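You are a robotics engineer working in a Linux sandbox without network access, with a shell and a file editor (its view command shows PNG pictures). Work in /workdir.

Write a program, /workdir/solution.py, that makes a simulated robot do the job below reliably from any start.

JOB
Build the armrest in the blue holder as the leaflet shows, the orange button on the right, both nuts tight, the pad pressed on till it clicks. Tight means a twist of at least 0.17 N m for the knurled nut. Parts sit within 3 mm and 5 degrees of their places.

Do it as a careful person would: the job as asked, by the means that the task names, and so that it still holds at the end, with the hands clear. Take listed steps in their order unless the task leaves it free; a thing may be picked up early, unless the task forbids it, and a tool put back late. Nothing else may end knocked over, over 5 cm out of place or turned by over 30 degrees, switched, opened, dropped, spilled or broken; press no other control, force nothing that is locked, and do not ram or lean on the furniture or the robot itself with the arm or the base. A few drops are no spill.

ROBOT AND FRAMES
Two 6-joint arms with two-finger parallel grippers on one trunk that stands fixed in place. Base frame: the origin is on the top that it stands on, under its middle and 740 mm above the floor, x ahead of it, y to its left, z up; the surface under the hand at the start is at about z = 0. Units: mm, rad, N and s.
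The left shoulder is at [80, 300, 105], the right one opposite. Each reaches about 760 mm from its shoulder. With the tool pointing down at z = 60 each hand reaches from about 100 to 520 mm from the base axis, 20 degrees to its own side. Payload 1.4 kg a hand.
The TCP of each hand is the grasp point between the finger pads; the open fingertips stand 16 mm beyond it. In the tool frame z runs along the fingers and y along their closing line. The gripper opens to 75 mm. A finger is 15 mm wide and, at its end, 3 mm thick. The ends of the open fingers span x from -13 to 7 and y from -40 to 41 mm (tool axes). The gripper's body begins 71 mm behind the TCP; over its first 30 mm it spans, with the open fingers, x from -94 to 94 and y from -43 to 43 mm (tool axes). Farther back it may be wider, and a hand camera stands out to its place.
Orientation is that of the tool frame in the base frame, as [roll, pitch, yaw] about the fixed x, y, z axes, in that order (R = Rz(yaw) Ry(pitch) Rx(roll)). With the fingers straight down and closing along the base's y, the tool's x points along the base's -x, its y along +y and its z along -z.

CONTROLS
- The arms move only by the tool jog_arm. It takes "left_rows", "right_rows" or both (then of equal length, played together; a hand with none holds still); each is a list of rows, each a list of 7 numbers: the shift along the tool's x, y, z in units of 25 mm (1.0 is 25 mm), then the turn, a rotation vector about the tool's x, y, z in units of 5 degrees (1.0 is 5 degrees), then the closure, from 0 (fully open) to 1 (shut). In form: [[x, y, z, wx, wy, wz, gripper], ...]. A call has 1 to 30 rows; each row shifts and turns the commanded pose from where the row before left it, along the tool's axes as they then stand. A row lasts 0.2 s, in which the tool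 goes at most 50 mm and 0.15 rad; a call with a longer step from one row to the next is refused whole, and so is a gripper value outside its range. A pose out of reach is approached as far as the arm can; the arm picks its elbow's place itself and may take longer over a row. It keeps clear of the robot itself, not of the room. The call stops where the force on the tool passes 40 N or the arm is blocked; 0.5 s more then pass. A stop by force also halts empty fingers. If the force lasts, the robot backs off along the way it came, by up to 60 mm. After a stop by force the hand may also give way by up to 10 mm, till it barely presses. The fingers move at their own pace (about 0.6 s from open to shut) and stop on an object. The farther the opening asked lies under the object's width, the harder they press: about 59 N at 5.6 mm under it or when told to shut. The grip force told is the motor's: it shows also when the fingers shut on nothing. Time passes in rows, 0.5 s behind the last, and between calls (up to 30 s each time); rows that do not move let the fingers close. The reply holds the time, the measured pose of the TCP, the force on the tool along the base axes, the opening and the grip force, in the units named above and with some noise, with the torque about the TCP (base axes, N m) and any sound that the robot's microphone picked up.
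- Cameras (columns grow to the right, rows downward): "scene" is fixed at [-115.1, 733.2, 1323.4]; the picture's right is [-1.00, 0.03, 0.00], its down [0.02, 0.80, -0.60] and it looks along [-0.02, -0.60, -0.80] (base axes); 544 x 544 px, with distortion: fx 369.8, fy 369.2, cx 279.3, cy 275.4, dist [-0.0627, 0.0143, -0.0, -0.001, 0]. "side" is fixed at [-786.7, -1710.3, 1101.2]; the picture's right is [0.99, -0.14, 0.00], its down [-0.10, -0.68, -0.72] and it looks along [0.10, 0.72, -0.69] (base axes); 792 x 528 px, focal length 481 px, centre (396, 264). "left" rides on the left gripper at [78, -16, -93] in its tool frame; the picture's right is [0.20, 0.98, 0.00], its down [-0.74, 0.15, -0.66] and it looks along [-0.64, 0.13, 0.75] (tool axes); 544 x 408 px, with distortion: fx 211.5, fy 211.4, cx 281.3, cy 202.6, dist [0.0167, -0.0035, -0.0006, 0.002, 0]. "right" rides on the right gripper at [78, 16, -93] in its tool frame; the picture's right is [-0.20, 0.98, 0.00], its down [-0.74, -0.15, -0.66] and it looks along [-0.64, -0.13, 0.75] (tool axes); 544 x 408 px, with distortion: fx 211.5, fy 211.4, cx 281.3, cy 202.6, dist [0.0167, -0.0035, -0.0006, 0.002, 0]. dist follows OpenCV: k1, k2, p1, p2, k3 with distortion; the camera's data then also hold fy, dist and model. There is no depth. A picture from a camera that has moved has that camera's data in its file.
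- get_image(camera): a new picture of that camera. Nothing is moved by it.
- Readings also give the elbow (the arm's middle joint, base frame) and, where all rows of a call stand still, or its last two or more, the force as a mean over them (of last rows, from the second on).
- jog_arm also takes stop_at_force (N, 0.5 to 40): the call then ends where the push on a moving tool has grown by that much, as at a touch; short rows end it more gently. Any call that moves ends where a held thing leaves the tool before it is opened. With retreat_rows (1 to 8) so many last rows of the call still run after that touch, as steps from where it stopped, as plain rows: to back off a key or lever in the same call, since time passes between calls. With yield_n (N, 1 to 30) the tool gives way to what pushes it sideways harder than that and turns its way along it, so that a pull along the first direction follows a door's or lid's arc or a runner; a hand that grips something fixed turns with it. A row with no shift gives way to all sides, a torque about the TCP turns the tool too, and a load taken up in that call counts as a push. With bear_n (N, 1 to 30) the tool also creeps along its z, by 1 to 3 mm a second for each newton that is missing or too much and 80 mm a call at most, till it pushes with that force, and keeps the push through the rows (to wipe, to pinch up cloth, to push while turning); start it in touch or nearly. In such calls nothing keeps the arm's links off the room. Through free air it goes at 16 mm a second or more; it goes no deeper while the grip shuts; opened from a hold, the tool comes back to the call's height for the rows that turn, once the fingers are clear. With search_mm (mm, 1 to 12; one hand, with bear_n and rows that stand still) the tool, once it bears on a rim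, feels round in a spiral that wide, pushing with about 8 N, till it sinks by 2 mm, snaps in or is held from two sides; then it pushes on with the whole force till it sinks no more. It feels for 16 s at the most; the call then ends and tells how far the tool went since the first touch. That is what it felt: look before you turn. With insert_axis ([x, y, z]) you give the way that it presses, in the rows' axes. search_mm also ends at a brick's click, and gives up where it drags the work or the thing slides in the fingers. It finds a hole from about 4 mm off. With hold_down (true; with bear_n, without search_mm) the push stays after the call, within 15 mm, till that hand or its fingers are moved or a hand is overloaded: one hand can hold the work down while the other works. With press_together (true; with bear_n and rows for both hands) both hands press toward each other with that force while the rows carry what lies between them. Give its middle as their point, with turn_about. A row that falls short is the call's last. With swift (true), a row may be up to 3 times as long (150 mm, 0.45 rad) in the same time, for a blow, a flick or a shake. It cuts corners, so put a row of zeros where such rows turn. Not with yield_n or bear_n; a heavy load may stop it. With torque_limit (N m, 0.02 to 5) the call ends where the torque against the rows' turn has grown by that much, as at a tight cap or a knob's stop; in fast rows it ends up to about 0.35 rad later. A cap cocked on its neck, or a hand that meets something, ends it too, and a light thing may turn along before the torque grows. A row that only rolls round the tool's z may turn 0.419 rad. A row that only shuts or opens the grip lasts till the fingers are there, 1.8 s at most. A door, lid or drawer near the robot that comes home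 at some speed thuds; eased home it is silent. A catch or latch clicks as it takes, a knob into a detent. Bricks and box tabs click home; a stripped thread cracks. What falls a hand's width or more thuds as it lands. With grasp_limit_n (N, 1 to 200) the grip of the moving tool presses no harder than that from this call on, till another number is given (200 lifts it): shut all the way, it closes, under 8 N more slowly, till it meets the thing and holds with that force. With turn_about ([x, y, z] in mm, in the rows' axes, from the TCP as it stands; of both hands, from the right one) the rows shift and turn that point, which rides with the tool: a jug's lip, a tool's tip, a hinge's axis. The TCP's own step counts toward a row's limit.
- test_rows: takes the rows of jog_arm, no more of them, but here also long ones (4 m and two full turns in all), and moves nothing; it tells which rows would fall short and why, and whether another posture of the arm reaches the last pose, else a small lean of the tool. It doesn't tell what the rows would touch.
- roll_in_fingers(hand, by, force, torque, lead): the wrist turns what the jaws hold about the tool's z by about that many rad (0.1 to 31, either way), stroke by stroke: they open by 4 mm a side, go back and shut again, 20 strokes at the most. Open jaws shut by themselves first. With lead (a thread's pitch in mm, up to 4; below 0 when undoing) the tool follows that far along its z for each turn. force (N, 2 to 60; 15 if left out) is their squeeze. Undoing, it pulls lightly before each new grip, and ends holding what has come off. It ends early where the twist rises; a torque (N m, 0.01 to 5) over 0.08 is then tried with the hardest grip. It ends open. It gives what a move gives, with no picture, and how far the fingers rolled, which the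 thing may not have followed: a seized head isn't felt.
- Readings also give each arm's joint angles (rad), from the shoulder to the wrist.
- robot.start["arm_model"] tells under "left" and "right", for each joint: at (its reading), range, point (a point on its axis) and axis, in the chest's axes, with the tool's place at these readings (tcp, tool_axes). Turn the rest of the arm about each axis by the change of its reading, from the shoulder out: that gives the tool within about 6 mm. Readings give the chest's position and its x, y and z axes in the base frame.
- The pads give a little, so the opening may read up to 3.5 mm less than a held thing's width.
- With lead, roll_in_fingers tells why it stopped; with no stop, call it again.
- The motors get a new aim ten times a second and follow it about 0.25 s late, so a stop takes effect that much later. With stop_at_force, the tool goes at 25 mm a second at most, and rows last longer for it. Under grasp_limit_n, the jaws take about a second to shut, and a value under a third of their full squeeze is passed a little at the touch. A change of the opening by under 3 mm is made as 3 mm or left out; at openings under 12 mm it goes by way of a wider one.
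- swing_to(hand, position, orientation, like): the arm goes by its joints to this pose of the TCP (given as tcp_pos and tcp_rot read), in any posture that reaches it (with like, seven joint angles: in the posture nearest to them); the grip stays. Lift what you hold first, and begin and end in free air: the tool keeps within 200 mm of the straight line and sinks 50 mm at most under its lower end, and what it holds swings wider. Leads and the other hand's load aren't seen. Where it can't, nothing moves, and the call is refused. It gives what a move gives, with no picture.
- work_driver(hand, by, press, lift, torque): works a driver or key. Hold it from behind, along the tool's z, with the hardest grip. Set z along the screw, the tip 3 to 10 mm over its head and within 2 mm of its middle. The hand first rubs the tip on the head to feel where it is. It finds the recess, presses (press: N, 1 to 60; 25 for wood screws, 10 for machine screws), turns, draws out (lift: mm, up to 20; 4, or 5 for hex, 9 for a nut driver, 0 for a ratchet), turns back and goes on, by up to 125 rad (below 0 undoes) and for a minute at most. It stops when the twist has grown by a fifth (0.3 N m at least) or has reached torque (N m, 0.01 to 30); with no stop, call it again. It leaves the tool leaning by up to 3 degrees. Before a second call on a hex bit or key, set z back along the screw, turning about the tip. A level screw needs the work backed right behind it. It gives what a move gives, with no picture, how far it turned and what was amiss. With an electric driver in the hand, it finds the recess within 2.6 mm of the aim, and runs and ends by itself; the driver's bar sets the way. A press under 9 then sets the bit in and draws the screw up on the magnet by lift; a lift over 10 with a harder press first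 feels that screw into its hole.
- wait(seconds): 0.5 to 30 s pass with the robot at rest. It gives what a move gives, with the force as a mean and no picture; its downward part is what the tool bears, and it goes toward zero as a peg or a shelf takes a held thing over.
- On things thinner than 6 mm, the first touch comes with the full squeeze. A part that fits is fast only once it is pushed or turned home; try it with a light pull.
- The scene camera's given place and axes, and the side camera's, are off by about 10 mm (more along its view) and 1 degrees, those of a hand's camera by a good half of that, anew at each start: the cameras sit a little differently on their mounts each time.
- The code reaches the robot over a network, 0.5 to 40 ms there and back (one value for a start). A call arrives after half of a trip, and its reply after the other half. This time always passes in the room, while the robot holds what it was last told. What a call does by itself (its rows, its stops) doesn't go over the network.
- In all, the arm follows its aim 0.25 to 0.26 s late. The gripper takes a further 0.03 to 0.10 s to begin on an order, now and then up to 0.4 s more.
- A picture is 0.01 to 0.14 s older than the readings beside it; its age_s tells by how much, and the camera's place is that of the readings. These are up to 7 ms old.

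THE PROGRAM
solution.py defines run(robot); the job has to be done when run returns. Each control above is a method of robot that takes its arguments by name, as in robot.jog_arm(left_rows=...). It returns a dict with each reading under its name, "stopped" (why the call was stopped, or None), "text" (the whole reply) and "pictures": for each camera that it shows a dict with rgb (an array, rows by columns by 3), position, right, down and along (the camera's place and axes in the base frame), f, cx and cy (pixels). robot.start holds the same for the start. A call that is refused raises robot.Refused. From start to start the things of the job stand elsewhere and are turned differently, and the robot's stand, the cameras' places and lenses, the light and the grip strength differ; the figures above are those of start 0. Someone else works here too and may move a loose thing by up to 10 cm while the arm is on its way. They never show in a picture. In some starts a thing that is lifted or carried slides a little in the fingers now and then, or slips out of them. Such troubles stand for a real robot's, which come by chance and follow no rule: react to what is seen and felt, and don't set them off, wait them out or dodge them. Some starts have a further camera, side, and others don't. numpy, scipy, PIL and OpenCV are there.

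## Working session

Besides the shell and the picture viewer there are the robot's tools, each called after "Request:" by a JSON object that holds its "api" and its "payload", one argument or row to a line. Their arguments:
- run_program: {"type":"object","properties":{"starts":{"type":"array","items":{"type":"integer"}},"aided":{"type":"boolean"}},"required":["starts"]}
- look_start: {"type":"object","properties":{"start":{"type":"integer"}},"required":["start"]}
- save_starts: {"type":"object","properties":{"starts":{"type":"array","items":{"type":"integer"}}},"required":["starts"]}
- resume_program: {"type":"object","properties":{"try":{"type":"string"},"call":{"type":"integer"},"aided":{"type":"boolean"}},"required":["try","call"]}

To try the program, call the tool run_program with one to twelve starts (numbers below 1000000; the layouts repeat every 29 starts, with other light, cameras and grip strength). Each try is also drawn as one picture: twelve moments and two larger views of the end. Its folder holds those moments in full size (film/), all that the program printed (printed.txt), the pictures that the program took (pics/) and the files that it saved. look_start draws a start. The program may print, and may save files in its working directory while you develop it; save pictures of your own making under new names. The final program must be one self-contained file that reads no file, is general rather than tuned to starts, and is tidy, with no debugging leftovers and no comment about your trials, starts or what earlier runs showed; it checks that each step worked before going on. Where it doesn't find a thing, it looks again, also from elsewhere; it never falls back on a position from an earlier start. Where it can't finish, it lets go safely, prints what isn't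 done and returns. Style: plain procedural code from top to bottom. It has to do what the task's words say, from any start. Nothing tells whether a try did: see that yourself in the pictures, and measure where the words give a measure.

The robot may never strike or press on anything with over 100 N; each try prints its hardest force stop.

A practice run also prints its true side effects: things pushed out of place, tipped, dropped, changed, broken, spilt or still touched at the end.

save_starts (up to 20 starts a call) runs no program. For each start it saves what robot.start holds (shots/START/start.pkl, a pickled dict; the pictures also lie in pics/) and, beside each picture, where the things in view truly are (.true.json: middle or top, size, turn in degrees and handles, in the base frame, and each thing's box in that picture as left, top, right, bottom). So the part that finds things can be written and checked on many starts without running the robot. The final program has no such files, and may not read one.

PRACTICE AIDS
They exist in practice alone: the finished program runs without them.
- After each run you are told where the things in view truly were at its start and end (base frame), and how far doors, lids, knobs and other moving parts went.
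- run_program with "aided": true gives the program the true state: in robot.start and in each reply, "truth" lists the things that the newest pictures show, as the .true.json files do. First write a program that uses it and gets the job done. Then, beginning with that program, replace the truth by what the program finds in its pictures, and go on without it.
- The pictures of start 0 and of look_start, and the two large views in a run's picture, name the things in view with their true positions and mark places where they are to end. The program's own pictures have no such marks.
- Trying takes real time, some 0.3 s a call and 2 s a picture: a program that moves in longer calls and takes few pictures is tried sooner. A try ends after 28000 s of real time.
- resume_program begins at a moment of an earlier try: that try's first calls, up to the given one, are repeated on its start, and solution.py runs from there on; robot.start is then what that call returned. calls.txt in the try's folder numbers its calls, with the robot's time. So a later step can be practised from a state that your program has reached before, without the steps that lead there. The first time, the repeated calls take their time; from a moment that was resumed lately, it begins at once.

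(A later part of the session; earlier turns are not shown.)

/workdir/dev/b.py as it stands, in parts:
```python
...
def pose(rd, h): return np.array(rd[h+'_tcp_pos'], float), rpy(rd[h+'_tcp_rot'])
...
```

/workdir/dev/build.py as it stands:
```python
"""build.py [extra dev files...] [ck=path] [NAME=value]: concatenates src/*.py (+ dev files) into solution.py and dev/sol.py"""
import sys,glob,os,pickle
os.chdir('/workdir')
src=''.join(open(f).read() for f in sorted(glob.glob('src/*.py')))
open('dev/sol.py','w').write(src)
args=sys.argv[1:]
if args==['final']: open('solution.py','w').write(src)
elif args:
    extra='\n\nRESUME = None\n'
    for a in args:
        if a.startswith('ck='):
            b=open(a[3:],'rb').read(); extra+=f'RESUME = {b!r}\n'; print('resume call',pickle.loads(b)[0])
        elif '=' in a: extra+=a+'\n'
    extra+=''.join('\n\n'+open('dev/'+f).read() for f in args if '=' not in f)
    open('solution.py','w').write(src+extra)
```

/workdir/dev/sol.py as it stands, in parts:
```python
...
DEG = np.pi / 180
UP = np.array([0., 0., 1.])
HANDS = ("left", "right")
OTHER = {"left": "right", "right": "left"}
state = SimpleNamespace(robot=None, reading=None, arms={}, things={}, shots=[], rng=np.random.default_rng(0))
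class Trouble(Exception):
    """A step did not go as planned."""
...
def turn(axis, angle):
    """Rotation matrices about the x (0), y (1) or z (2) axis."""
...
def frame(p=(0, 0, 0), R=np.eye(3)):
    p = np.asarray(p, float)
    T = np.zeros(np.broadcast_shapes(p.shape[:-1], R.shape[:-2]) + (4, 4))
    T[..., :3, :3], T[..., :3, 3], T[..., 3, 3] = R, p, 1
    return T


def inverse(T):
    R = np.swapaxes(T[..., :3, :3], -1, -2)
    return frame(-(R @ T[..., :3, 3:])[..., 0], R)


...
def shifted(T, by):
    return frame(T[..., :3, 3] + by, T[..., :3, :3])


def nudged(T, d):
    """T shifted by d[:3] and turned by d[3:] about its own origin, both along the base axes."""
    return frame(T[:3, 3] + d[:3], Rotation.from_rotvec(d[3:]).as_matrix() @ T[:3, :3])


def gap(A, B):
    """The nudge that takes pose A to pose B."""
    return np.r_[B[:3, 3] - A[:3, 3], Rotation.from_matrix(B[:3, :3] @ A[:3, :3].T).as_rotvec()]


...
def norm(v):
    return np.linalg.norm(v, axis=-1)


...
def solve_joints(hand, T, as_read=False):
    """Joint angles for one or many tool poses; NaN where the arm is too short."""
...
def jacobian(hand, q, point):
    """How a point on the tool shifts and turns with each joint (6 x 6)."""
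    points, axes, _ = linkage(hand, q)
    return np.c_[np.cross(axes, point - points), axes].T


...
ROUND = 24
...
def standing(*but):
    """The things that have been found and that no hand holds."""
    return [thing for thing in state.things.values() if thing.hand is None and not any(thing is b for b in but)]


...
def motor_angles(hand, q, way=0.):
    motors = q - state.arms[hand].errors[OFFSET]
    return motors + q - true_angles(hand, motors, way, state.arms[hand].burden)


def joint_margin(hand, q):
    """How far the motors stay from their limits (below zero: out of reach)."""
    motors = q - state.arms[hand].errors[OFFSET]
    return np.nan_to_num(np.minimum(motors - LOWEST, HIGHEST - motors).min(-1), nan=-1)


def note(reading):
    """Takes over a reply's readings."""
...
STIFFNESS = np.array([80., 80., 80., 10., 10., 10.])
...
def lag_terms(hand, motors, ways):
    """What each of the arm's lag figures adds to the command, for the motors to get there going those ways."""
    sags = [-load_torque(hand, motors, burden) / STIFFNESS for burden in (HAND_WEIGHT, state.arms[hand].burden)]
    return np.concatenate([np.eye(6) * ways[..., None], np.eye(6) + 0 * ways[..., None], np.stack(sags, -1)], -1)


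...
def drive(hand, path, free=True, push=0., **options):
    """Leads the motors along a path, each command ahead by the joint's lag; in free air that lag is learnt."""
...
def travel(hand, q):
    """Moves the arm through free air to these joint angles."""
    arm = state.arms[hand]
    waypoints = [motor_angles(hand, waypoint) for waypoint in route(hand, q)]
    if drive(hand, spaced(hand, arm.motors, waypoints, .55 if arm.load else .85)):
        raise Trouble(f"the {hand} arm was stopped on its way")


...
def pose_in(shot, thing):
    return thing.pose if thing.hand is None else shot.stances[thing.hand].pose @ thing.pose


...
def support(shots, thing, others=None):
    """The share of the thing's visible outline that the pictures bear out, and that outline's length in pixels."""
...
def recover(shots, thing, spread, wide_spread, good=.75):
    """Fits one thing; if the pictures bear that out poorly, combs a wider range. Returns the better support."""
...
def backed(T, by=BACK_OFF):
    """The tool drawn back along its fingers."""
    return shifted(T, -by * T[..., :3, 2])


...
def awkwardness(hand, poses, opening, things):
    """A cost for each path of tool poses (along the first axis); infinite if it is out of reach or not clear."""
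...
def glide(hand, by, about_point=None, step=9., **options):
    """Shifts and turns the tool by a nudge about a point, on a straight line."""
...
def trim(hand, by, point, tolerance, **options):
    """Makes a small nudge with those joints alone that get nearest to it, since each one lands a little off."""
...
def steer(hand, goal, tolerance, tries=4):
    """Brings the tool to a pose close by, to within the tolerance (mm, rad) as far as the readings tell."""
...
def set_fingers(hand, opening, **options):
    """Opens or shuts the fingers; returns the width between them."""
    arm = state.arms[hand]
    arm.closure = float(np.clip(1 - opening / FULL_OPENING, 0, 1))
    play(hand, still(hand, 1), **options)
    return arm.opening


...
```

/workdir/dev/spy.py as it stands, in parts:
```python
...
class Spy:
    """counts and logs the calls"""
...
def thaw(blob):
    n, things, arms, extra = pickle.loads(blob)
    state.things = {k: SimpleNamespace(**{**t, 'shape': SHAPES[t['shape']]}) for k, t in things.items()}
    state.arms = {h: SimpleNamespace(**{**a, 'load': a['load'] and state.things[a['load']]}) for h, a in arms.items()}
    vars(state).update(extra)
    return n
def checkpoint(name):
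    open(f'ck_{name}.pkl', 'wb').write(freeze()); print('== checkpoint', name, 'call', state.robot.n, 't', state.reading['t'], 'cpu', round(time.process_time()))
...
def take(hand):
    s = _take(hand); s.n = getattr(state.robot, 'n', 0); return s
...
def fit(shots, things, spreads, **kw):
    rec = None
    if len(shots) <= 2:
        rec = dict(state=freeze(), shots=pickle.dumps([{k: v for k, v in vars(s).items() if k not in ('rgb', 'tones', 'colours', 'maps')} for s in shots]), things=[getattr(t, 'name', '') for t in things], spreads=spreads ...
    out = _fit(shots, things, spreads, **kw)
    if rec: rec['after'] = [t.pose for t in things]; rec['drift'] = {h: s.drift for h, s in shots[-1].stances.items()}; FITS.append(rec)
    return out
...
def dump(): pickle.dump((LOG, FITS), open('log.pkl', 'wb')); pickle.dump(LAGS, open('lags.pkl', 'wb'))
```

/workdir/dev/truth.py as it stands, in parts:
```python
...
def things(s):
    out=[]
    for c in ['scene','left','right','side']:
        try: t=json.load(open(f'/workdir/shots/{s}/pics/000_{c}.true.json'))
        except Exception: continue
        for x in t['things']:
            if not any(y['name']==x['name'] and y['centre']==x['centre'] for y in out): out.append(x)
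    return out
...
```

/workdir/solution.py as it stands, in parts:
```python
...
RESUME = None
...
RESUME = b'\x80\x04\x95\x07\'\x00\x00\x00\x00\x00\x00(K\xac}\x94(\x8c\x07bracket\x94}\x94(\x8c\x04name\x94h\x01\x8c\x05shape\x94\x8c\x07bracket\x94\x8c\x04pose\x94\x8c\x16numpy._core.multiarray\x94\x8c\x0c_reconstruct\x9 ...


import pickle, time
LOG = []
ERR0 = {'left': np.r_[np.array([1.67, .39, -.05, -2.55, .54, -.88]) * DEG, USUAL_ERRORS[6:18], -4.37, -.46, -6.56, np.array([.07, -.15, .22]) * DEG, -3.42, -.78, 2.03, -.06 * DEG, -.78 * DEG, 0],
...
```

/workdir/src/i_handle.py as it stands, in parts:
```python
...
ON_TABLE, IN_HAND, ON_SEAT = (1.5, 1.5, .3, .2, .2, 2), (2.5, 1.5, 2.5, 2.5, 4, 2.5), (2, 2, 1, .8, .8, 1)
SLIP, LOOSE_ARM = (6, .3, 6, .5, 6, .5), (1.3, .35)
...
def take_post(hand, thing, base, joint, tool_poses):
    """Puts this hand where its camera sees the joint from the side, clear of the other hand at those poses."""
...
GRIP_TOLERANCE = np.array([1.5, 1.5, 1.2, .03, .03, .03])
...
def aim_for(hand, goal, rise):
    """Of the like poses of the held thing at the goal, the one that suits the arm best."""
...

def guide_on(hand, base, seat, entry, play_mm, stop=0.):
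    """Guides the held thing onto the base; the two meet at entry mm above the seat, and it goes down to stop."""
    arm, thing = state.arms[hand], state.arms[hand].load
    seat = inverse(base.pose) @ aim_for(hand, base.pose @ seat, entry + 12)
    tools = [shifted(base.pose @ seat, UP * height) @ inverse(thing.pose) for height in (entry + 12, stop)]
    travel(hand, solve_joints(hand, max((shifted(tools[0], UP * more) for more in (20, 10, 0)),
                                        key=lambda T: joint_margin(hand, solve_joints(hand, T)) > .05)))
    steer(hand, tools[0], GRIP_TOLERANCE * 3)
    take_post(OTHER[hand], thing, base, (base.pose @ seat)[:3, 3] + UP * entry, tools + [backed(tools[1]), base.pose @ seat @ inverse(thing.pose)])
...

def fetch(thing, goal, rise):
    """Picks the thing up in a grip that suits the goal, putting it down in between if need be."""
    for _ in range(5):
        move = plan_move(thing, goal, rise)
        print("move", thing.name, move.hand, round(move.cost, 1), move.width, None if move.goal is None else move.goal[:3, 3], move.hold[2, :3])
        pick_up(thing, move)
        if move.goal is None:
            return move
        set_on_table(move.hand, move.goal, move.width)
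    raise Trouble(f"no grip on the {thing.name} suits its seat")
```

View /workdir/view/b.png

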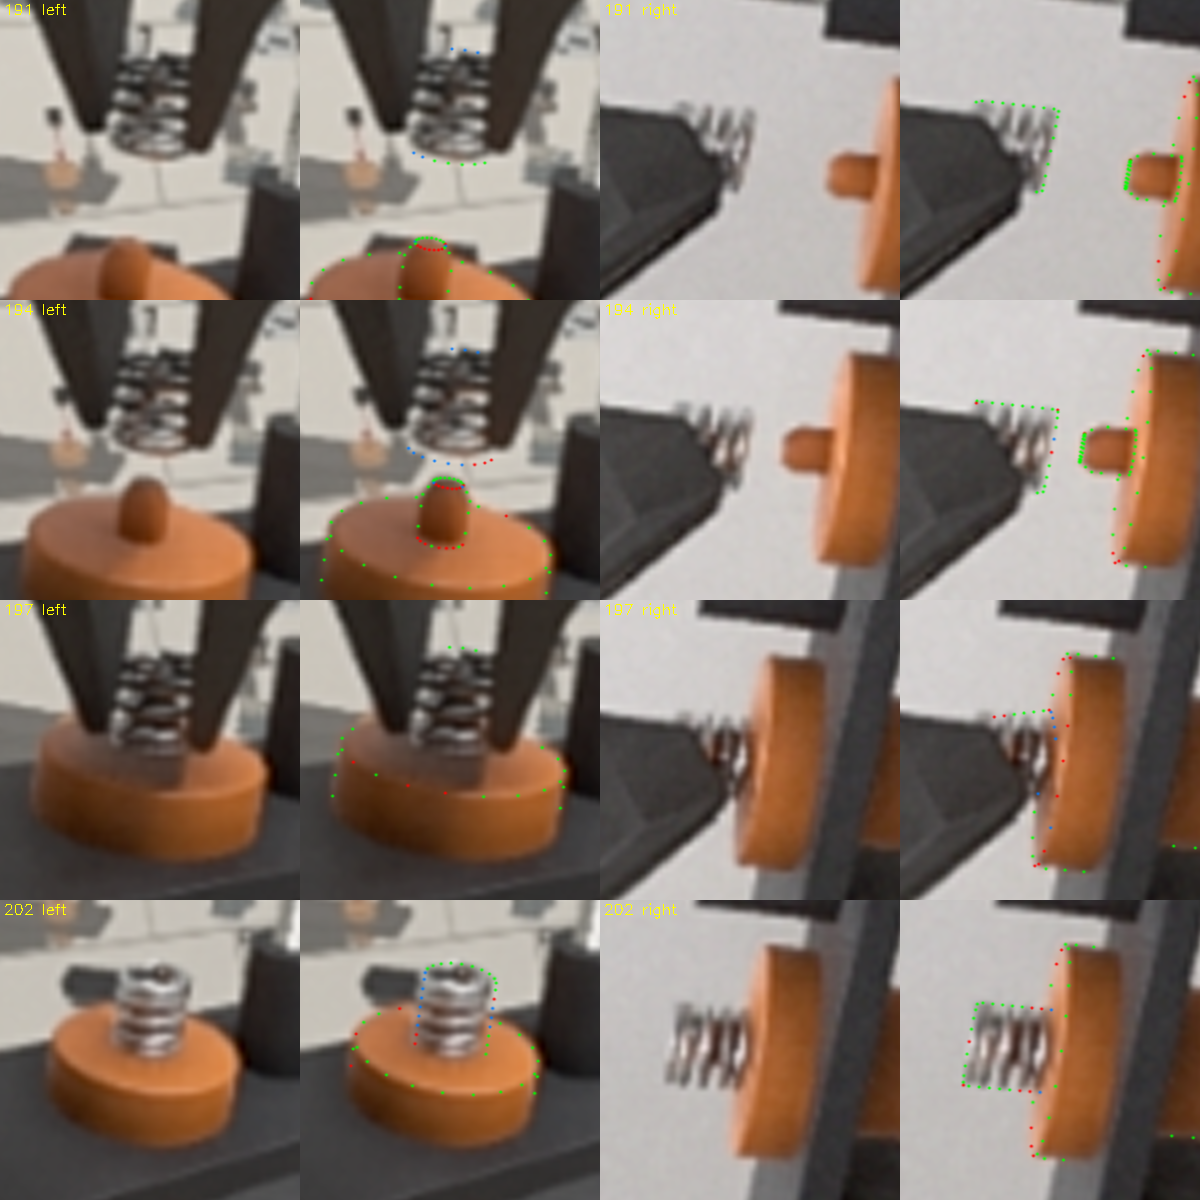

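View /workdir/view/a.png

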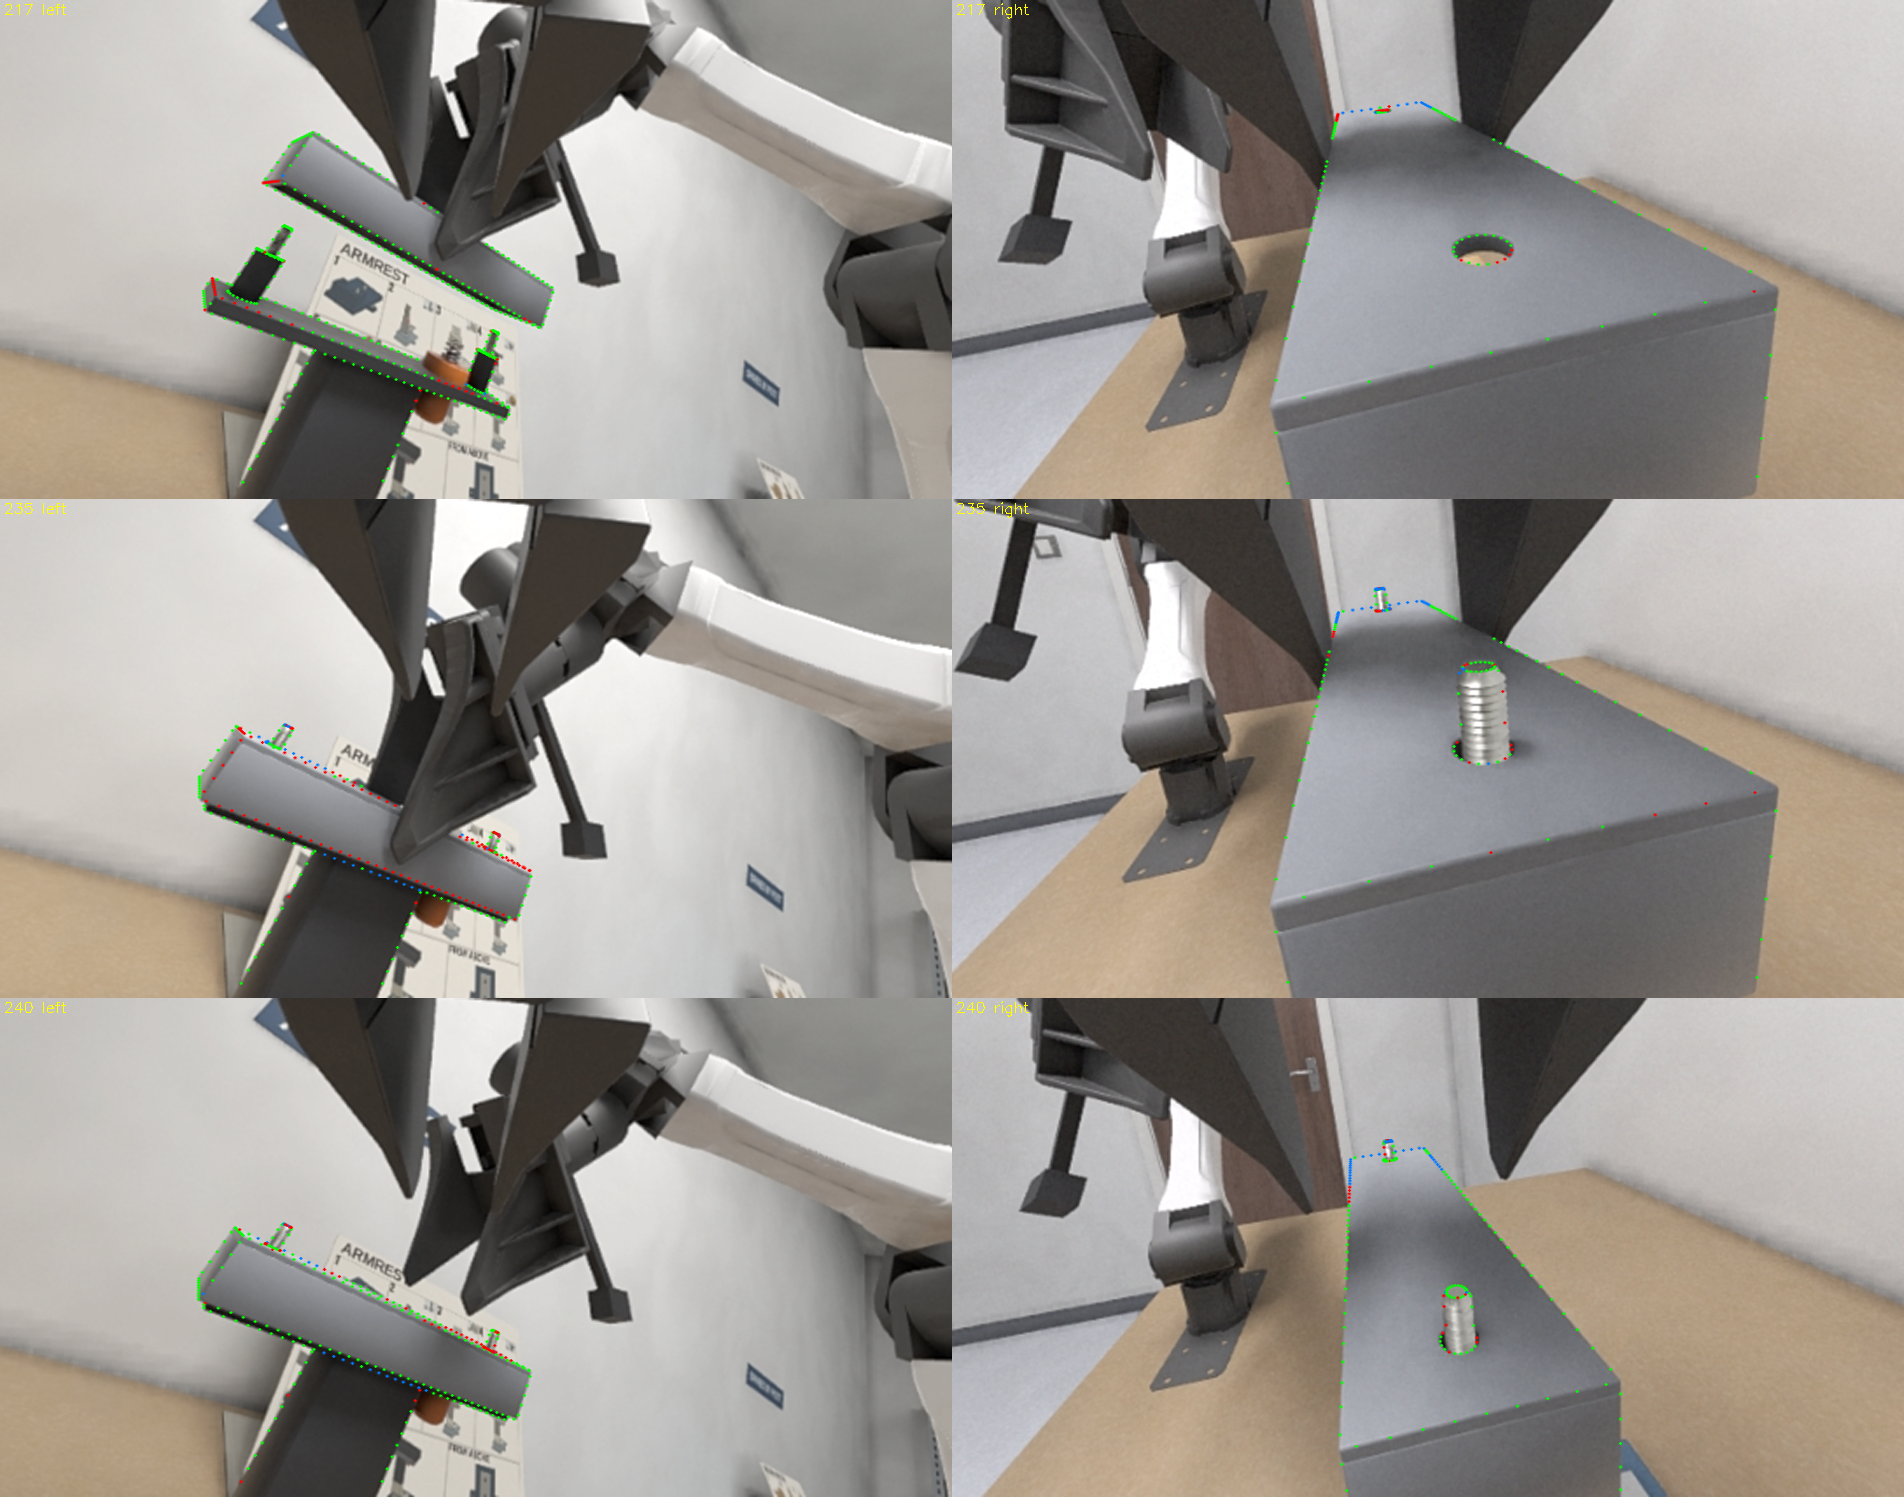

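```bash
cd /workdir; python - <<'E'
p='src/i_handle.py'; s=open(p).read()
i=s.index("def guide_on("); j=s.index("def fetch(")
s=s[:i]+'''def bring_over(hand, base, seat, entry, stop):
    """Takes the held thing to just above the base and posts the other hand to watch."""
    thing = state.arms[hand].load
    tools = [shifted(base.pose @ seat, UP * height) @ inverse(thing.pose) for height in (entry + 12, stop, 0)]
    travel(hand, solve_joints(hand, max((shifted(tools[0], UP * more) for more in (20, 10, 0)),
                                        key=lambda T: joint_margin(hand, solve_joints(hand, T)) > .05)))
    steer(hand, tools[0], GRIP_TOLERANCE * 3)
    take_post(OTHER[hand], thing, base, (base.pose @ seat)[:3, 3] + UP * entry, tools + [backed(tools[1])])
    measure(hand, base, seat, (8, 5, 3, 2, 2))


def measure(hand, base, seat, reaches=(5, 3, 2, 2)):
    """Looks with both cameras; returns the nudge that would seat the held thing, and where that thing is."""
    thing, shots = state.arms[hand].load, [take(h) for h in HANDS]
    if not thing.shape.coiled and support([shots[HANDS.index(hand)]], thing)[0] < .6:
        recover(shots, thing, IN_HAND, SLIP)
    fit(shots, [thing, base], [np.multiply(IN_HAND, .5), ON_SEAT], drift=LOOSE_ARM, reaches=reaches)
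    now = pose_in(shots[0], thing)
    error = gap(now, base.pose @ seat)
    print("  guide", thing.name, (error / (1, 1, 1, DEG, DEG, DEG)).round(1), [[float(round(support([s], t)[0], 2)) for s in shots] for t in (thing, base)], state.robot.n)
    return error, now[:3, 3]


def enter(hand, base, seat, entry, play_mm, depth):
    """Lines the held thing up above the point where it meets the base, and lowers it by depth beyond that point."""
    shape = state.arms[hand].load.shape
    tolerance = np.array([play_mm, play_mm, 2.5, .02, .02, .1 if shape.spins == ROUND else play_mm / shape.reach])
    for attempt in range(12):
        error, point = measure(hand, base, seat)
        ready = -error[2] < entry + 7 and (abs(error / tolerance)[[0, 1, 3, 4, 5]] < 1 + attempt / 8).all()
        error[2] += entry - depth if ready else entry + 3.5
        if trim(hand, error, point, tolerance, free=not ready and error[2] < 2.5):
            break
        if ready:
            return
    raise Trouble(f"the {state.arms[hand].load.name} cannot be lined up")


def guide_on(hand, base, seat, entry, play_mm, stop=0.):
    """Guides the held thing onto the base; the two meet at entry mm above the seat, and it goes down to stop."""
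    thing = state.arms[hand].load
    seat = inverse(base.pose) @ aim_for(hand, base.pose @ seat, entry + 12)
    bring_over(hand, base, seat, entry, stop)
    for _ in range(4):
        enter(hand, base, seat, entry, play_mm, min(7, entry - stop + 1))
        lowest, eased = np.inf, False
        for _ in range(10):
            error, point = measure(hand, base, seat)
            height = -error[2]
            if height > entry - 2.5 or norm(error[:2]) > 2 + play_mm + (entry - height) / 30:
                break
            if height < stop + 1.2 or stop + 4 > height > lowest - .5:
                return height
            askew = norm(error[3:5]) > .025 and not eased
            down = 0 if askew else min(height - stop + 3, 8 + (entry - height) * .6)
            lowest, eased = min(lowest, height), askew
            if glide(hand, np.r_[error[:2], -down, error[3:]], point, step=5, free=False):
                raise Trouble(f"the {thing.name} was stopped on its way down")
        glide(hand, np.r_[UP * (entry + 4 - height), 0, 0, 0], free=False)
    raise Trouble(f"the {thing.name} does not go onto the {base.name}")


'''+s[j:]
open(p,'w').write(s)
E
cat > dev/x_nut.py <<'E'
def stroke_spins(hand, pose, hold, opening, things):
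    angles = np.arange(72) * 5 * DEG
    tools = pose @ frame(R=turn(2, -angles)) @ hold
    ok = np.isfinite(awkwardness(hand, np.array([tools, shifted(tools, UP * 14)]), opening, things))
    run = np.argmin(np.array([np.roll(ok, -i) for i in range(60)]), 0)
    return -angles[run.argmax()], (run.max() - 1) * 5 * DEG
def wrench(hand, ways):
    a = state.arms[hand]
    tq = (solve_joints(hand, a.command, as_read=True) - a.motors - lag_terms(hand, a.motors, ways) @ a.lag) * STIFFNESS
    J = jacobian(hand, a.q, state.point); J[:3] /= 1000
    return np.linalg.solve(J.T, tq)
def twist(hand, point, angle, drop, **kw):
    a = state.arms[hand]; n = int(abs(angle) / .12) + 1
    pivot = frame(point)
    poses = np.array([nudged(pivot, np.r_[0, 0, -drop, 0, 0, angle] * (i + 1) / n) @ inverse(pivot) @ a.pose for i in range(n)])
    path = motor_angles(hand, solve_joints(hand, poses), a.way); before = a.pose
    st = drive(hand, path, free=False, **kw)
    state.point = point
    print('   twist', st, round(gap(before, a.pose)[5] / DEG, 1), 'miss', gap(poses[-1], a.pose) / (1, 1, 1, DEG, DEG, DEG), 'W', wrench(hand, np.sign(path[-1] - path[-2])), state.reading[hand + '_ft_force'], state.reading[hand + '_ft_torque'], a.opening, state.robot.n)
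def run(robot):
    state.robot = Spy(robot)
    state.robot.n = thaw(RESUME); note(robot.start)
    try:
        col = state.things['column']; nut = state.things['nut2']; seat = frame((75, 0, 124))
        if not nut.hand:
            state.move = fetch(nut, shifted(col.pose @ seat, UP * 9), 15)
            checkpoint('nut_held')
        hand = state.move.hand; arm = state.arms[hand]
        start, sweep = stroke_spins(hand, col.pose @ seat, inverse(nut.pose), 32, standing())
        print('stroke', start / DEG, sweep / DEG)
        seat = seat @ frame(R=turn(2, start))
        bring_over(hand, col, seat, 11, 9)
        enter(hand, col, seat, 11, .7, 4)
        err, point = measure(hand, col, seat)
        checkpoint('nut_on')
        for k in range(3):
            twist(hand, point + err[:3] * (1, 1, 0), -sweep / 3, 1.5)
            err, point = measure(hand, col, seat @ frame(R=turn(2, -sweep / 3 * (k + 1))))
        checkpoint('nut_turned')
        hold = inverse(nut.pose)
        nut.pose, nut.hand, arm.load, arm.burden = arm.pose @ nut.pose, None, None, np.zeros(4)
        drive(hand, arm.motors[None], free=False)
        set_fingers(hand, 33)
        for k in range(4):
            shots = [take(h) for h in HANDS]; fit(shots, [nut, col], [(1, 1, 2, 3, 3, .1), ON_SEAT])
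            print('free', gap(col.pose @ seat, nut.pose) / (1, 1, 1, DEG, DEG, DEG), np.array(support(shots, nut)), state.robot.n)
            point = (col.pose @ seat)[:3, 3]
            twist(hand, point, sweep, 0)
            steer(hand, shifted(col.pose @ seat, UP * gap(col.pose @ seat, nut.pose)[2]) @ hold, GRIP_TOLERANCE * .7)
            print('   grip', set_fingers(hand, 0))
            twist(hand, point, -sweep, .4)
            shots = [take(h) for h in HANDS]; fit(shots, [nut, col], [(1, 1, 2, 3, 3, .1), ON_SEAT])
            set_fingers(hand, 33)
        checkpoint('nut_started')
    except Exception: traceback.print_exc(file=__import__('sys').stdout)
    finally: dump()
E
python dev/build.py lib.py spy.py x_nut.py ck=runs/020_start0/ck_cover.pkl
```

```text
resume call 240
```

Request:
{"api": "resume_program", "payload": {
  "try": "020_start0",
  "call": 240,
  "aided": true
}}

```text
start 0: the program ran to its end; ended at 320 s after 26 calls; force stops 0; side effects: ar nut2 is still touched; picture: runs/021_start0/film.png
truly, at the start (base frame, mm): arm bracket middle [119.0, 5.0, 83.0], turned 143.0 degrees; guide sleeve middle [244.0, 309.0, 20.0], turned -43.0 degrees; arm column middle [459.0, 91.0, 68.0], turned 111.0 degrees; height button middle [197.0, -182.0, 19.0], turned 134.0 degrees; button spring middle [463.0, -51.0, 6.0], turned -73.0 degrees; head cover middle [330.0, -275.0, 13.0], turned -97.0 degrees; knurled nut middle [79.0, -160.0, 6.0], turned -83.0 degrees; knurled nut middle [168.0, -373.0, 6.0], turned 104.0 degrees; arm pad middle [432.0, -257.0, 16.0], turned -85.0 degrees; column stand middle [366.0, 300.0, 16.0], turned -90.0 degrees; fittings board middle [256.0, -230.0, 6.0], turned -90.0 degrees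; leaflet middle [612.0, -284.0, 133.0], turned -92.0 degrees
truly, at the end (base frame, mm): arm bracket middle [335.0, 0.0, 95.0], turned -90.0 degrees; guide sleeve middle [276.0, 0.0, 80.0], turned -90.0 degrees; arm column middle [277.0, 0.0, 168.0], turned -90.0 degrees; height button middle [276.0, -47.0, 198.0], turned 150.0 degrees; button spring middle [276.0, -47.0, 215.0], turned -29.0 degrees; head cover middle [277.0, 1.0, 211.0], turned -90.0 degrees; knurled nut middle [79.0, -160.0, 6.0], turned -83.0 degrees; knurled nut middle [285.0, -72.0, 275.0], turned -131.0 degrees; arm pad middle [432.0, -257.0, 16.0], turned -85.0 degrees; fittings board middle [256.0, -230.0, 6.0], turned -90.0 degrees; leaflet middle [612.0, -284.0, 133.0], turned -92.0 degrees
move nut2 right 3.3 21.8 [ 330.74 -386.82    0.  ] [ 0.1   0.   -0.99]
  pick nut2 [  0.88 124.66] [ 158.   -375.68    0.5 ]
  pick nut2 [  0.85 146.73] [ 158.02 -375.75    0.47]
  width 21.2 [-0.08  0.08  0.5   0.   -0.   -0.  ]
  in hand 0.8522373481630272 [ 0.12 -0.79  1.35 -0.27  1.95 -0.02] [0.08 0.97]
  on table [-0.94 -0.2   1.89  0.    0.    0.  ]
move nut2 right 4.8 21.8 None [-0.59  0.   -0.81]
  pick nut2 [  0.83 117.87] [ 332.94 -386.02   -0.03]
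  pick nut2 [  0.82 133.31] [ 332.85 -386.27   -0.06]
  width 21.2 [-0.11  0.2  -0.1   0.01  0.   -0.01]
  in hand 0.9241376729176174 [ 0.01 -0.45  0.02 -0.06 -0.08  0.04] [0.07 0.96]
== checkpoint nut_held call 264 t 312.0 cpu 2
stroke -40.0 95.0
Traceback (most recent call last):
  File "solution.py", line 1357, in run
    bring_over(hand, col, seat, 11, 9)
    ~~~~~~~~~~^^^^^^^^^^^^^^^^^^^^^^^^
  File "solution.py", line 1160, in bring_over
    steer(hand, tools[0], GRIP_TOLERANCE * 3)
    ~~~~~^^^^^^^^^^^^^^^^^^^^^^^^^^^^^^^^^^^^
  File "solution.py", line 1015, in steer
    if glide(hand, error) if norm(error[:3]) > 7 else trim(hand, error, arm.pose[:3, 3], tolerance):
       ~~~~~^^^^^^^^^^^^^
  File "solution.py", line 991, in glide
    raise Trouble(f"the {hand} arm cannot reach that far")
<run_path>.Trouble: the right arm cannot reach that far
```

```bash
cd /workdir; sed -i 's/shifted(tools, UP \* 14)/shifted(tools, UP * 25)/' dev/x_nut.py; python dev/build.py lib.py spy.py x_nut.py ck=runs/021_start0/ck_nut_held.pkl
```

```text
resume call 264
```

Request:
{"api": "resume_program", "payload": {
  "try": "021_start0",
  "call": 264,
  "aided": true
}}

```text
start 0: the program ran to its end; ended at 377 s after 65 calls; force stops 0; side effects: none; picture: runs/022_start0/film.png
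truly, at the start (base frame, mm): arm bracket middle [119.0, 5.0, 83.0], turned 143.0 degrees; guide sleeve middle [244.0, 309.0, 20.0], turned -43.0 degrees; arm column middle [459.0, 91.0, 68.0], turned 111.0 degrees; height button middle [197.0, -182.0, 19.0], turned 134.0 degrees; button spring middle [463.0, -51.0, 6.0], turned -73.0 degrees; head cover middle [330.0, -275.0, 13.0], turned -97.0 degrees; knurled nut middle [79.0, -160.0, 6.0], turned -83.0 degrees; knurled nut middle [168.0, -373.0, 6.0], turned 104.0 degrees; arm pad middle [432.0, -257.0, 16.0], turned -85.0 degrees; column stand middle [366.0, 300.0, 16.0], turned -90.0 degrees; fittings board middle [256.0, -230.0, 6.0], turned -90.0 degrees; leaflet middle [612.0, -284.0, 133.0], turned -92.0 degrees
truly, at the end (base frame, mm): arm bracket middle [334.0, 0.0, 95.0], turned -91.0 degrees; guide sleeve middle [276.0, 1.0, 80.0], turned -90.0 degrees; arm column middle [276.0, 1.0, 168.0], turned -91.0 degrees; height button middle [274.0, -47.0, 197.0], turned -164.0 degrees; head cover middle [276.0, 1.0, 211.0], turned -91.0 degrees; knurled nut middle [79.0, -160.0, 6.0], turned -83.0 degrees; knurled nut middle [274.0, -74.0, 234.0], turned 164.0 degrees; arm pad middle [432.0, -257.0, 16.0], turned -85.0 degrees; fittings board middle [256.0, -230.0, 6.0], turned -90.0 degrees; column stand middle [366.0, 300.0, 16.0], turned -90.0 degrees; leaflet middle [612.0, -284.0, 133.0], turned -92.0 degrees
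0.5   0.3 -14.8   1.1   0.1  -3. ] [[0.85, 0.94], [0.94, 0.74]] 275
  guide nut2 [-0.2  0.1 -6.4  0.5  0.1 -3. ] [[0.85, 0.93], [0.93, 0.71]] 278
== checkpoint nut_on call 278 t 328.2 cpu 1
   twist None -27.7 miss [-1.53  0.4   0.81 -0.02 -0.09  0.63] W [ 0.4  -0.79 -1.23  0.32 -0.02 -0.04] [3.5, 1.2, 4.6] [-0.1, 0.05, 0.1] 21.2 279
  guide nut2 [ 1.2 -0.  -6.1  0.8  0.  -3.6] [[0.85, 0.91], [0.94, 0.84]] 281
   twist None -27.8 miss [-1.3  -0.41  1.48 -0.44 -0.19  0.58] W [ 0.14 -2.67 -4.14  0.97 -0.44  0.16] [0.7, -3.4, -3.3] [-0.03, -0.02, 0.13] 21.2 282
  guide nut2 [ 0.4  0.2 -6.   0.8 -0.2 -4.6] [[0.84, 0.93], [0.94, 0.83]] 284
   twist None -27.8 miss [-0.42 -0.03  1.9   0.08 -0.36  0.53] W [ 0.61  0.34 -0.24 -0.06  0.17 -0.12] [0.1, -5.2, -6.1] [0.03, 0.12, 0.12] 21.2 285
  guide nut2 [-0.6  0.1 -6.   0.3  0.3 -5.3] [[0.82, 0.92], [0.93, 0.84]] 287
== checkpoint nut_turned call 287 t 333.5 cpu 2
free [  0.1    0.18   5.42  -0.94   0.1  -80.16] [  0.85 234.14] 291
   twist None 84.7 miss [-1.47  0.59  0.79 -0.03 -0.11 -0.31] W [ 2.18 -0.12  1.51 -0.24  0.52  0.38] [-4.3, -0.9, -6.2] [-0.02, -0.08, -0.07] 33.1 292
   grip 21.8
   twist None -84.4 miss [-0.82  0.12 -0.26 -0.12  0.37  0.62] W [-0.77  0.46 -0.36 -0.09 -0.2  -0.17] [1.0, -5.7, -6.1] [0.04, 0.04, 0.14] 21.8 298
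free [ -0.54   0.67   4.93  -2.53   1.38 -80.26] [  0.82 236.05] 303
   twist None 84.6 miss [-1.18  0.62  0.89  0.1  -0.11 -0.38] W [ 2.48  0.54  2.46 -0.51  0.64  0.41] [-5.5, -1.2, -5.6] [-0.02, -0.08, -0.07] 32.8 304
   grip 21.8
   twist None -84.3 miss [-1.23 -0.26 -0.04 -0.22  0.44  0.75] W [ 0.38 -0.94 -1.23  0.24 -0.1  -0.02] [0.2, -4.8, -6.3] [0.05, -0.01, 0.08] 21.8 307
free [ -0.6    0.53   4.45  -1.85   2.19 -80.49] [  0.8  234.53] 312
   twist None 84.7 miss [-1.47  0.66  0.5  -0.18  0.06 -0.29] W [ 0.76 -0.82 -0.22  0.15  0.14  0.17] [-4.4, -0.8, -5.8] [-0.01, -0.1, -0.11] 32.8 313
   grip 21.8
   twist None -84.0 miss [-0.59 -0.79  0.07 -0.1   0.3   0.98] W [ 0.1   2.31  2.   -0.6   0.32 -0.49] [-0.1, -4.8, -4.9] [0.06, 0.04, 0.16] 21.8 317
free [ -0.95   0.72   3.97  -0.88   2.73 -80.9 ] [  0.82 236.08] 322
   twist None 84.6 miss [-0.25  0.35  1.42  0.11 -0.1  -0.44] W [-0.33  0.33 -0.59 -0.05 -0.07  0.07] [-5.2, -0.4, -5.1] [-0.02, -0.08, -0.12] 32.8 323
   grip 21.5
   twist None -84.0 miss [-1.61 -0.29 -0.07 -0.25  0.37  1.  ] W [ 0.01  1.93  1.37 -0.49  0.19 -0.4 ] [0.0, -4.9, -5.8] [0.04, 0.06, 0.09] 21.5 326
== checkpoint nut_started call 329 t 377.1 cpu 2
```

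```bash
cd /workdir; python - <<'E'
s=open('dev/x_nut.py').read()
i=s.index("def run(robot)")
open('dev/x_nut2.py','w').write(s[:i]+'''def run(robot):
    state.robot = Spy(robot)
    state.robot.n = thaw(RESUME); note(robot.start)
    try:
        col = state.things['column']; nut = state.things['nut2']; seat = frame((75, 0, 124))
        hand = state.move.hand; arm = state.arms[hand]
        sweep = 84 * DEG
        hold = inverse(frame(nut.pose[:3, 3])) @ arm.pose
        print('hold', hold)
        for k in range(12):
            shots = [take(h) for h in HANDS]; fit(shots, [nut, col], [(1, 1, 2, .3, .3, .1), ON_SEAT])
            g = gap(col.pose @ seat, nut.pose)
            print('free', g / (1, 1, 1, DEG, DEG, DEG), np.array(support(shots, nut)), state.robot.n)
            point = (col.pose @ seat)[:3, 3]
            if g[2] < 1.2: checkpoint('nut_low%d' % k)
            twist(hand, point, sweep, 0)
            steer(hand, frame(point + UP * (g[2] + .5), turn(2, sweep)) @ hold, GRIP_TOLERANCE * .8)
            print('   grip', set_fingers(hand, 0))
            if g[2] > 1.2: twist(hand, point, -sweep, .4)
            else:
                start = arm.pose
                for j in range(1, 8):
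                    a = state.arms[hand]
                    T = nudged(frame(point), np.r_[0, 0, 0, 0, 0, -12 * DEG * j]) @ inverse(frame(point)) @ start
                    path = motor_angles(hand, solve_joints(hand, T), a.way)[None]
                    last = a.motors
                    st = drive(hand, path, free=False); state.point = point
                    print('   step', st, 'miss', gap(T, a.pose) / (1, 1, 1, DEG, DEG, DEG), 'W', wrench(hand, np.sign(path[-1] - last)), state.reading[hand + '_ft_force'], state.reading[hand + '_ft_torque'], a.opening, state.robot.n)
                    if gap(T, a.pose)[5] > 14 * DEG: return
            set_fingers(hand, 33)
    except Exception: traceback.print_exc(file=__import__('sys').stdout)
    finally: dump()
''')
E
python dev/build.py lib.py spy.py x_nut2.py ck=runs/022_start0/ck_nut_started.pkl
```

```text
resume call 329
```

Request:
{"api": "resume_program", "payload": {
  "try": "022_start0",
  "call": 329,
  "aided": true
}}

```text
start 0: the program ran to its end; ended at 493 s after 86 calls; force stops 0; side effects: none; picture: runs/023_start0/film.png
truly, at the start (base frame, mm): arm bracket middle [119.0, 5.0, 83.0], turned 143.0 degrees; guide sleeve middle [244.0, 309.0, 20.0], turned -43.0 degrees; arm column middle [459.0, 91.0, 68.0], turned 111.0 degrees; height button middle [197.0, -182.0, 19.0], turned 134.0 degrees; button spring middle [463.0, -51.0, 6.0], turned -73.0 degrees; head cover middle [330.0, -275.0, 13.0], turned -97.0 degrees; knurled nut middle [79.0, -160.0, 6.0], turned -83.0 degrees; knurled nut middle [168.0, -373.0, 6.0], turned 104.0 degrees; arm pad middle [432.0, -257.0, 16.0], turned -85.0 degrees; column stand middle [366.0, 300.0, 16.0], turned -90.0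 degrees; fittings board middle [256.0, -230.0, 6.0], turned -90.0 degrees; leaflet middle [612.0, -284.0, 133.0], turned -92.0 degrees
truly, at the end (base frame, mm): arm bracket middle [335.0, 0.0, 95.0], turned -91.0 degrees; guide sleeve middle [276.0, 1.0, 80.0], turned -91.0 degrees; arm column middle [276.0, 1.0, 168.0], turned -91.0 degrees; height button middle [275.0, -46.0, 197.0], turned -163.0 degrees; head cover middle [276.0, 1.0, 211.0], turned -91.0 degrees; knurled nut middle [79.0, -160.0, 6.0], turned -83.0 degrees; knurled nut middle [274.0, -74.0, 231.0], turned -116.0 degrees; arm pad middle [432.0, -257.0, 16.0], turned -85.0 degrees; fittings board middle [256.0, -230.0, 6.0], turned -90.0 degrees; column stand middle [366.0, 300.0, 16.0], turned -90.0 degrees; leaflet middle [612.0, -284.0, 133.0], turned -92.0 degrees
 33.1 369
   grip 21.5
   twist None -83.5 miss [ 0.29  0.25 -0.17  0.    0.21  0.53] W [-0.29 -0.28 -0.12  0.05 -0.06 -0.11] [0.0, -5.3, -4.6] [0.03, 0.02, 0.1] 21.5 372
free [  -1.14    0.46    2.57   -2.63    1.32 -124.89] [  0.84 226.7 ] 375
   twist None 83.6 miss [ 0.54  0.54 -0.32  0.14  0.27 -0.4 ] W [-0.66  1.48  0.89 -0.47 -0.08  0.04] [-5.3, -1.1, -6.0] [0.01, -0.1, -0.06] 33.3 376
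   grip 21.8
   twist None -83.2 miss [-0.28  0.12  0.04  0.23  0.17  0.83] W [ 0.58  2.95  3.6  -0.84  0.62 -0.57] [0.3, -4.6, -4.8] [0.02, 0.02, 0.1] 21.8 378
free [  -1.08    0.45    2.4    -2.66    1.3  -124.75] [  0.83 212.92] 381
   twist None 83.7 miss [-0.05  0.75 -0.37 -0.    0.14 -0.28] W [-0.28  0.33  0.51 -0.18 -0.02  0.07] [-5.6, -1.6, -6.3] [-0.03, -0.1, -0.09] 32.8 382
   grip 21.8
   twist None -83.4 miss [ 0.2   0.25 -0.41 -0.21  0.5   0.59] W [-1.62 -1.36 -2.45  0.4  -0.64  0.04] [0.1, -4.9, -4.1] [0.03, 0.01, 0.1] 21.8 386
free [  -1.48    0.48    2.34   -3.12    1.03 -124.6 ] [  0.83 223.09] 389
   twist None 83.7 miss [-0.11 -0.38 -1.04 -0.23  0.16 -0.28] W [ 0.17  1.18  1.56 -0.41  0.11  0.11] [-5.1, -0.9, -5.7] [0.0, -0.08, -0.09] 32.8 390
   grip 21.5
   twist None -83.1 miss [-0.45 -0.2  -0.12 -0.04  0.24  0.9 ] W [ 0.43  2.    2.22 -0.55  0.42 -0.44] [-0.1, -5.1, -4.9] [-0.01, 0.07, 0.11] 21.5 393
free [  -1.27    0.43    1.99   -3.08    0.97 -124.74] [  0.83 213.45] 396
   twist None 83.4 miss [ 0.48  0.88 -0.87 -0.2   0.09 -0.58] W [ 0.57 -0.36  1.2  -0.12  0.18  0.25] [-4.0, -0.8, -5.7] [-0.02, -0.11, -0.1] 33.3 397
   grip 21.2
   twist None -83.2 miss [ 0.06 -0.3  -0.12 -0.18  0.34  0.75] W [-1.08  0.26 -0.41 -0.04 -0.24 -0.2 ] [-0.4, -5.7, 0.1] [0.07, -0.01, 0.12] 21.2 400
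free [  -1.57    0.62    1.87   -3.11    0.97 -124.6 ] [  0.81 218.2 ] 403
   twist None 83.8 miss [-0.69  1.85  0.64 -0.01 -0.08 -0.22] W [ 0.07 -1.75 -1.08  0.42 -0.04  0.1 ] [-4.9, -0.6, -6.2] [0.0, -0.08, -0.09] 33.1 404
   grip 21.5
   twist None -83.4 miss [-1.19  0.46 -0.06 -0.16  0.24  0.57] W [ 0.77 -1.43 -0.98  0.32 -0.02  0.08] [-1.7, -6.3, -3.0] [0.01, 0.06, 0.13] 21.5 407
free [  -1.47    0.4     1.65   -3.09    0.96 -124.9 ] [  0.82 214.02] 410
   twist None 83.4 miss [ 1.16  0.7  -0.43 -0.22  0.27 -0.62] W [-3.01 -1.44 -3.18  0.67 -0.75 -0.22] [-6.0, -0.8, -5.6] [-0.02, -0.12, -0.08] 33.6 411
   grip 21.8
   twist None -83.5 miss [ 0.54  0.28 -0.25 -0.28  0.44  0.52] W [-1.67 -2.87 -3.85  0.79 -0.83  0.22] [-0.4, -5.1, -5.9] [0.05, 0.01, 0.16] 21.8 414
```

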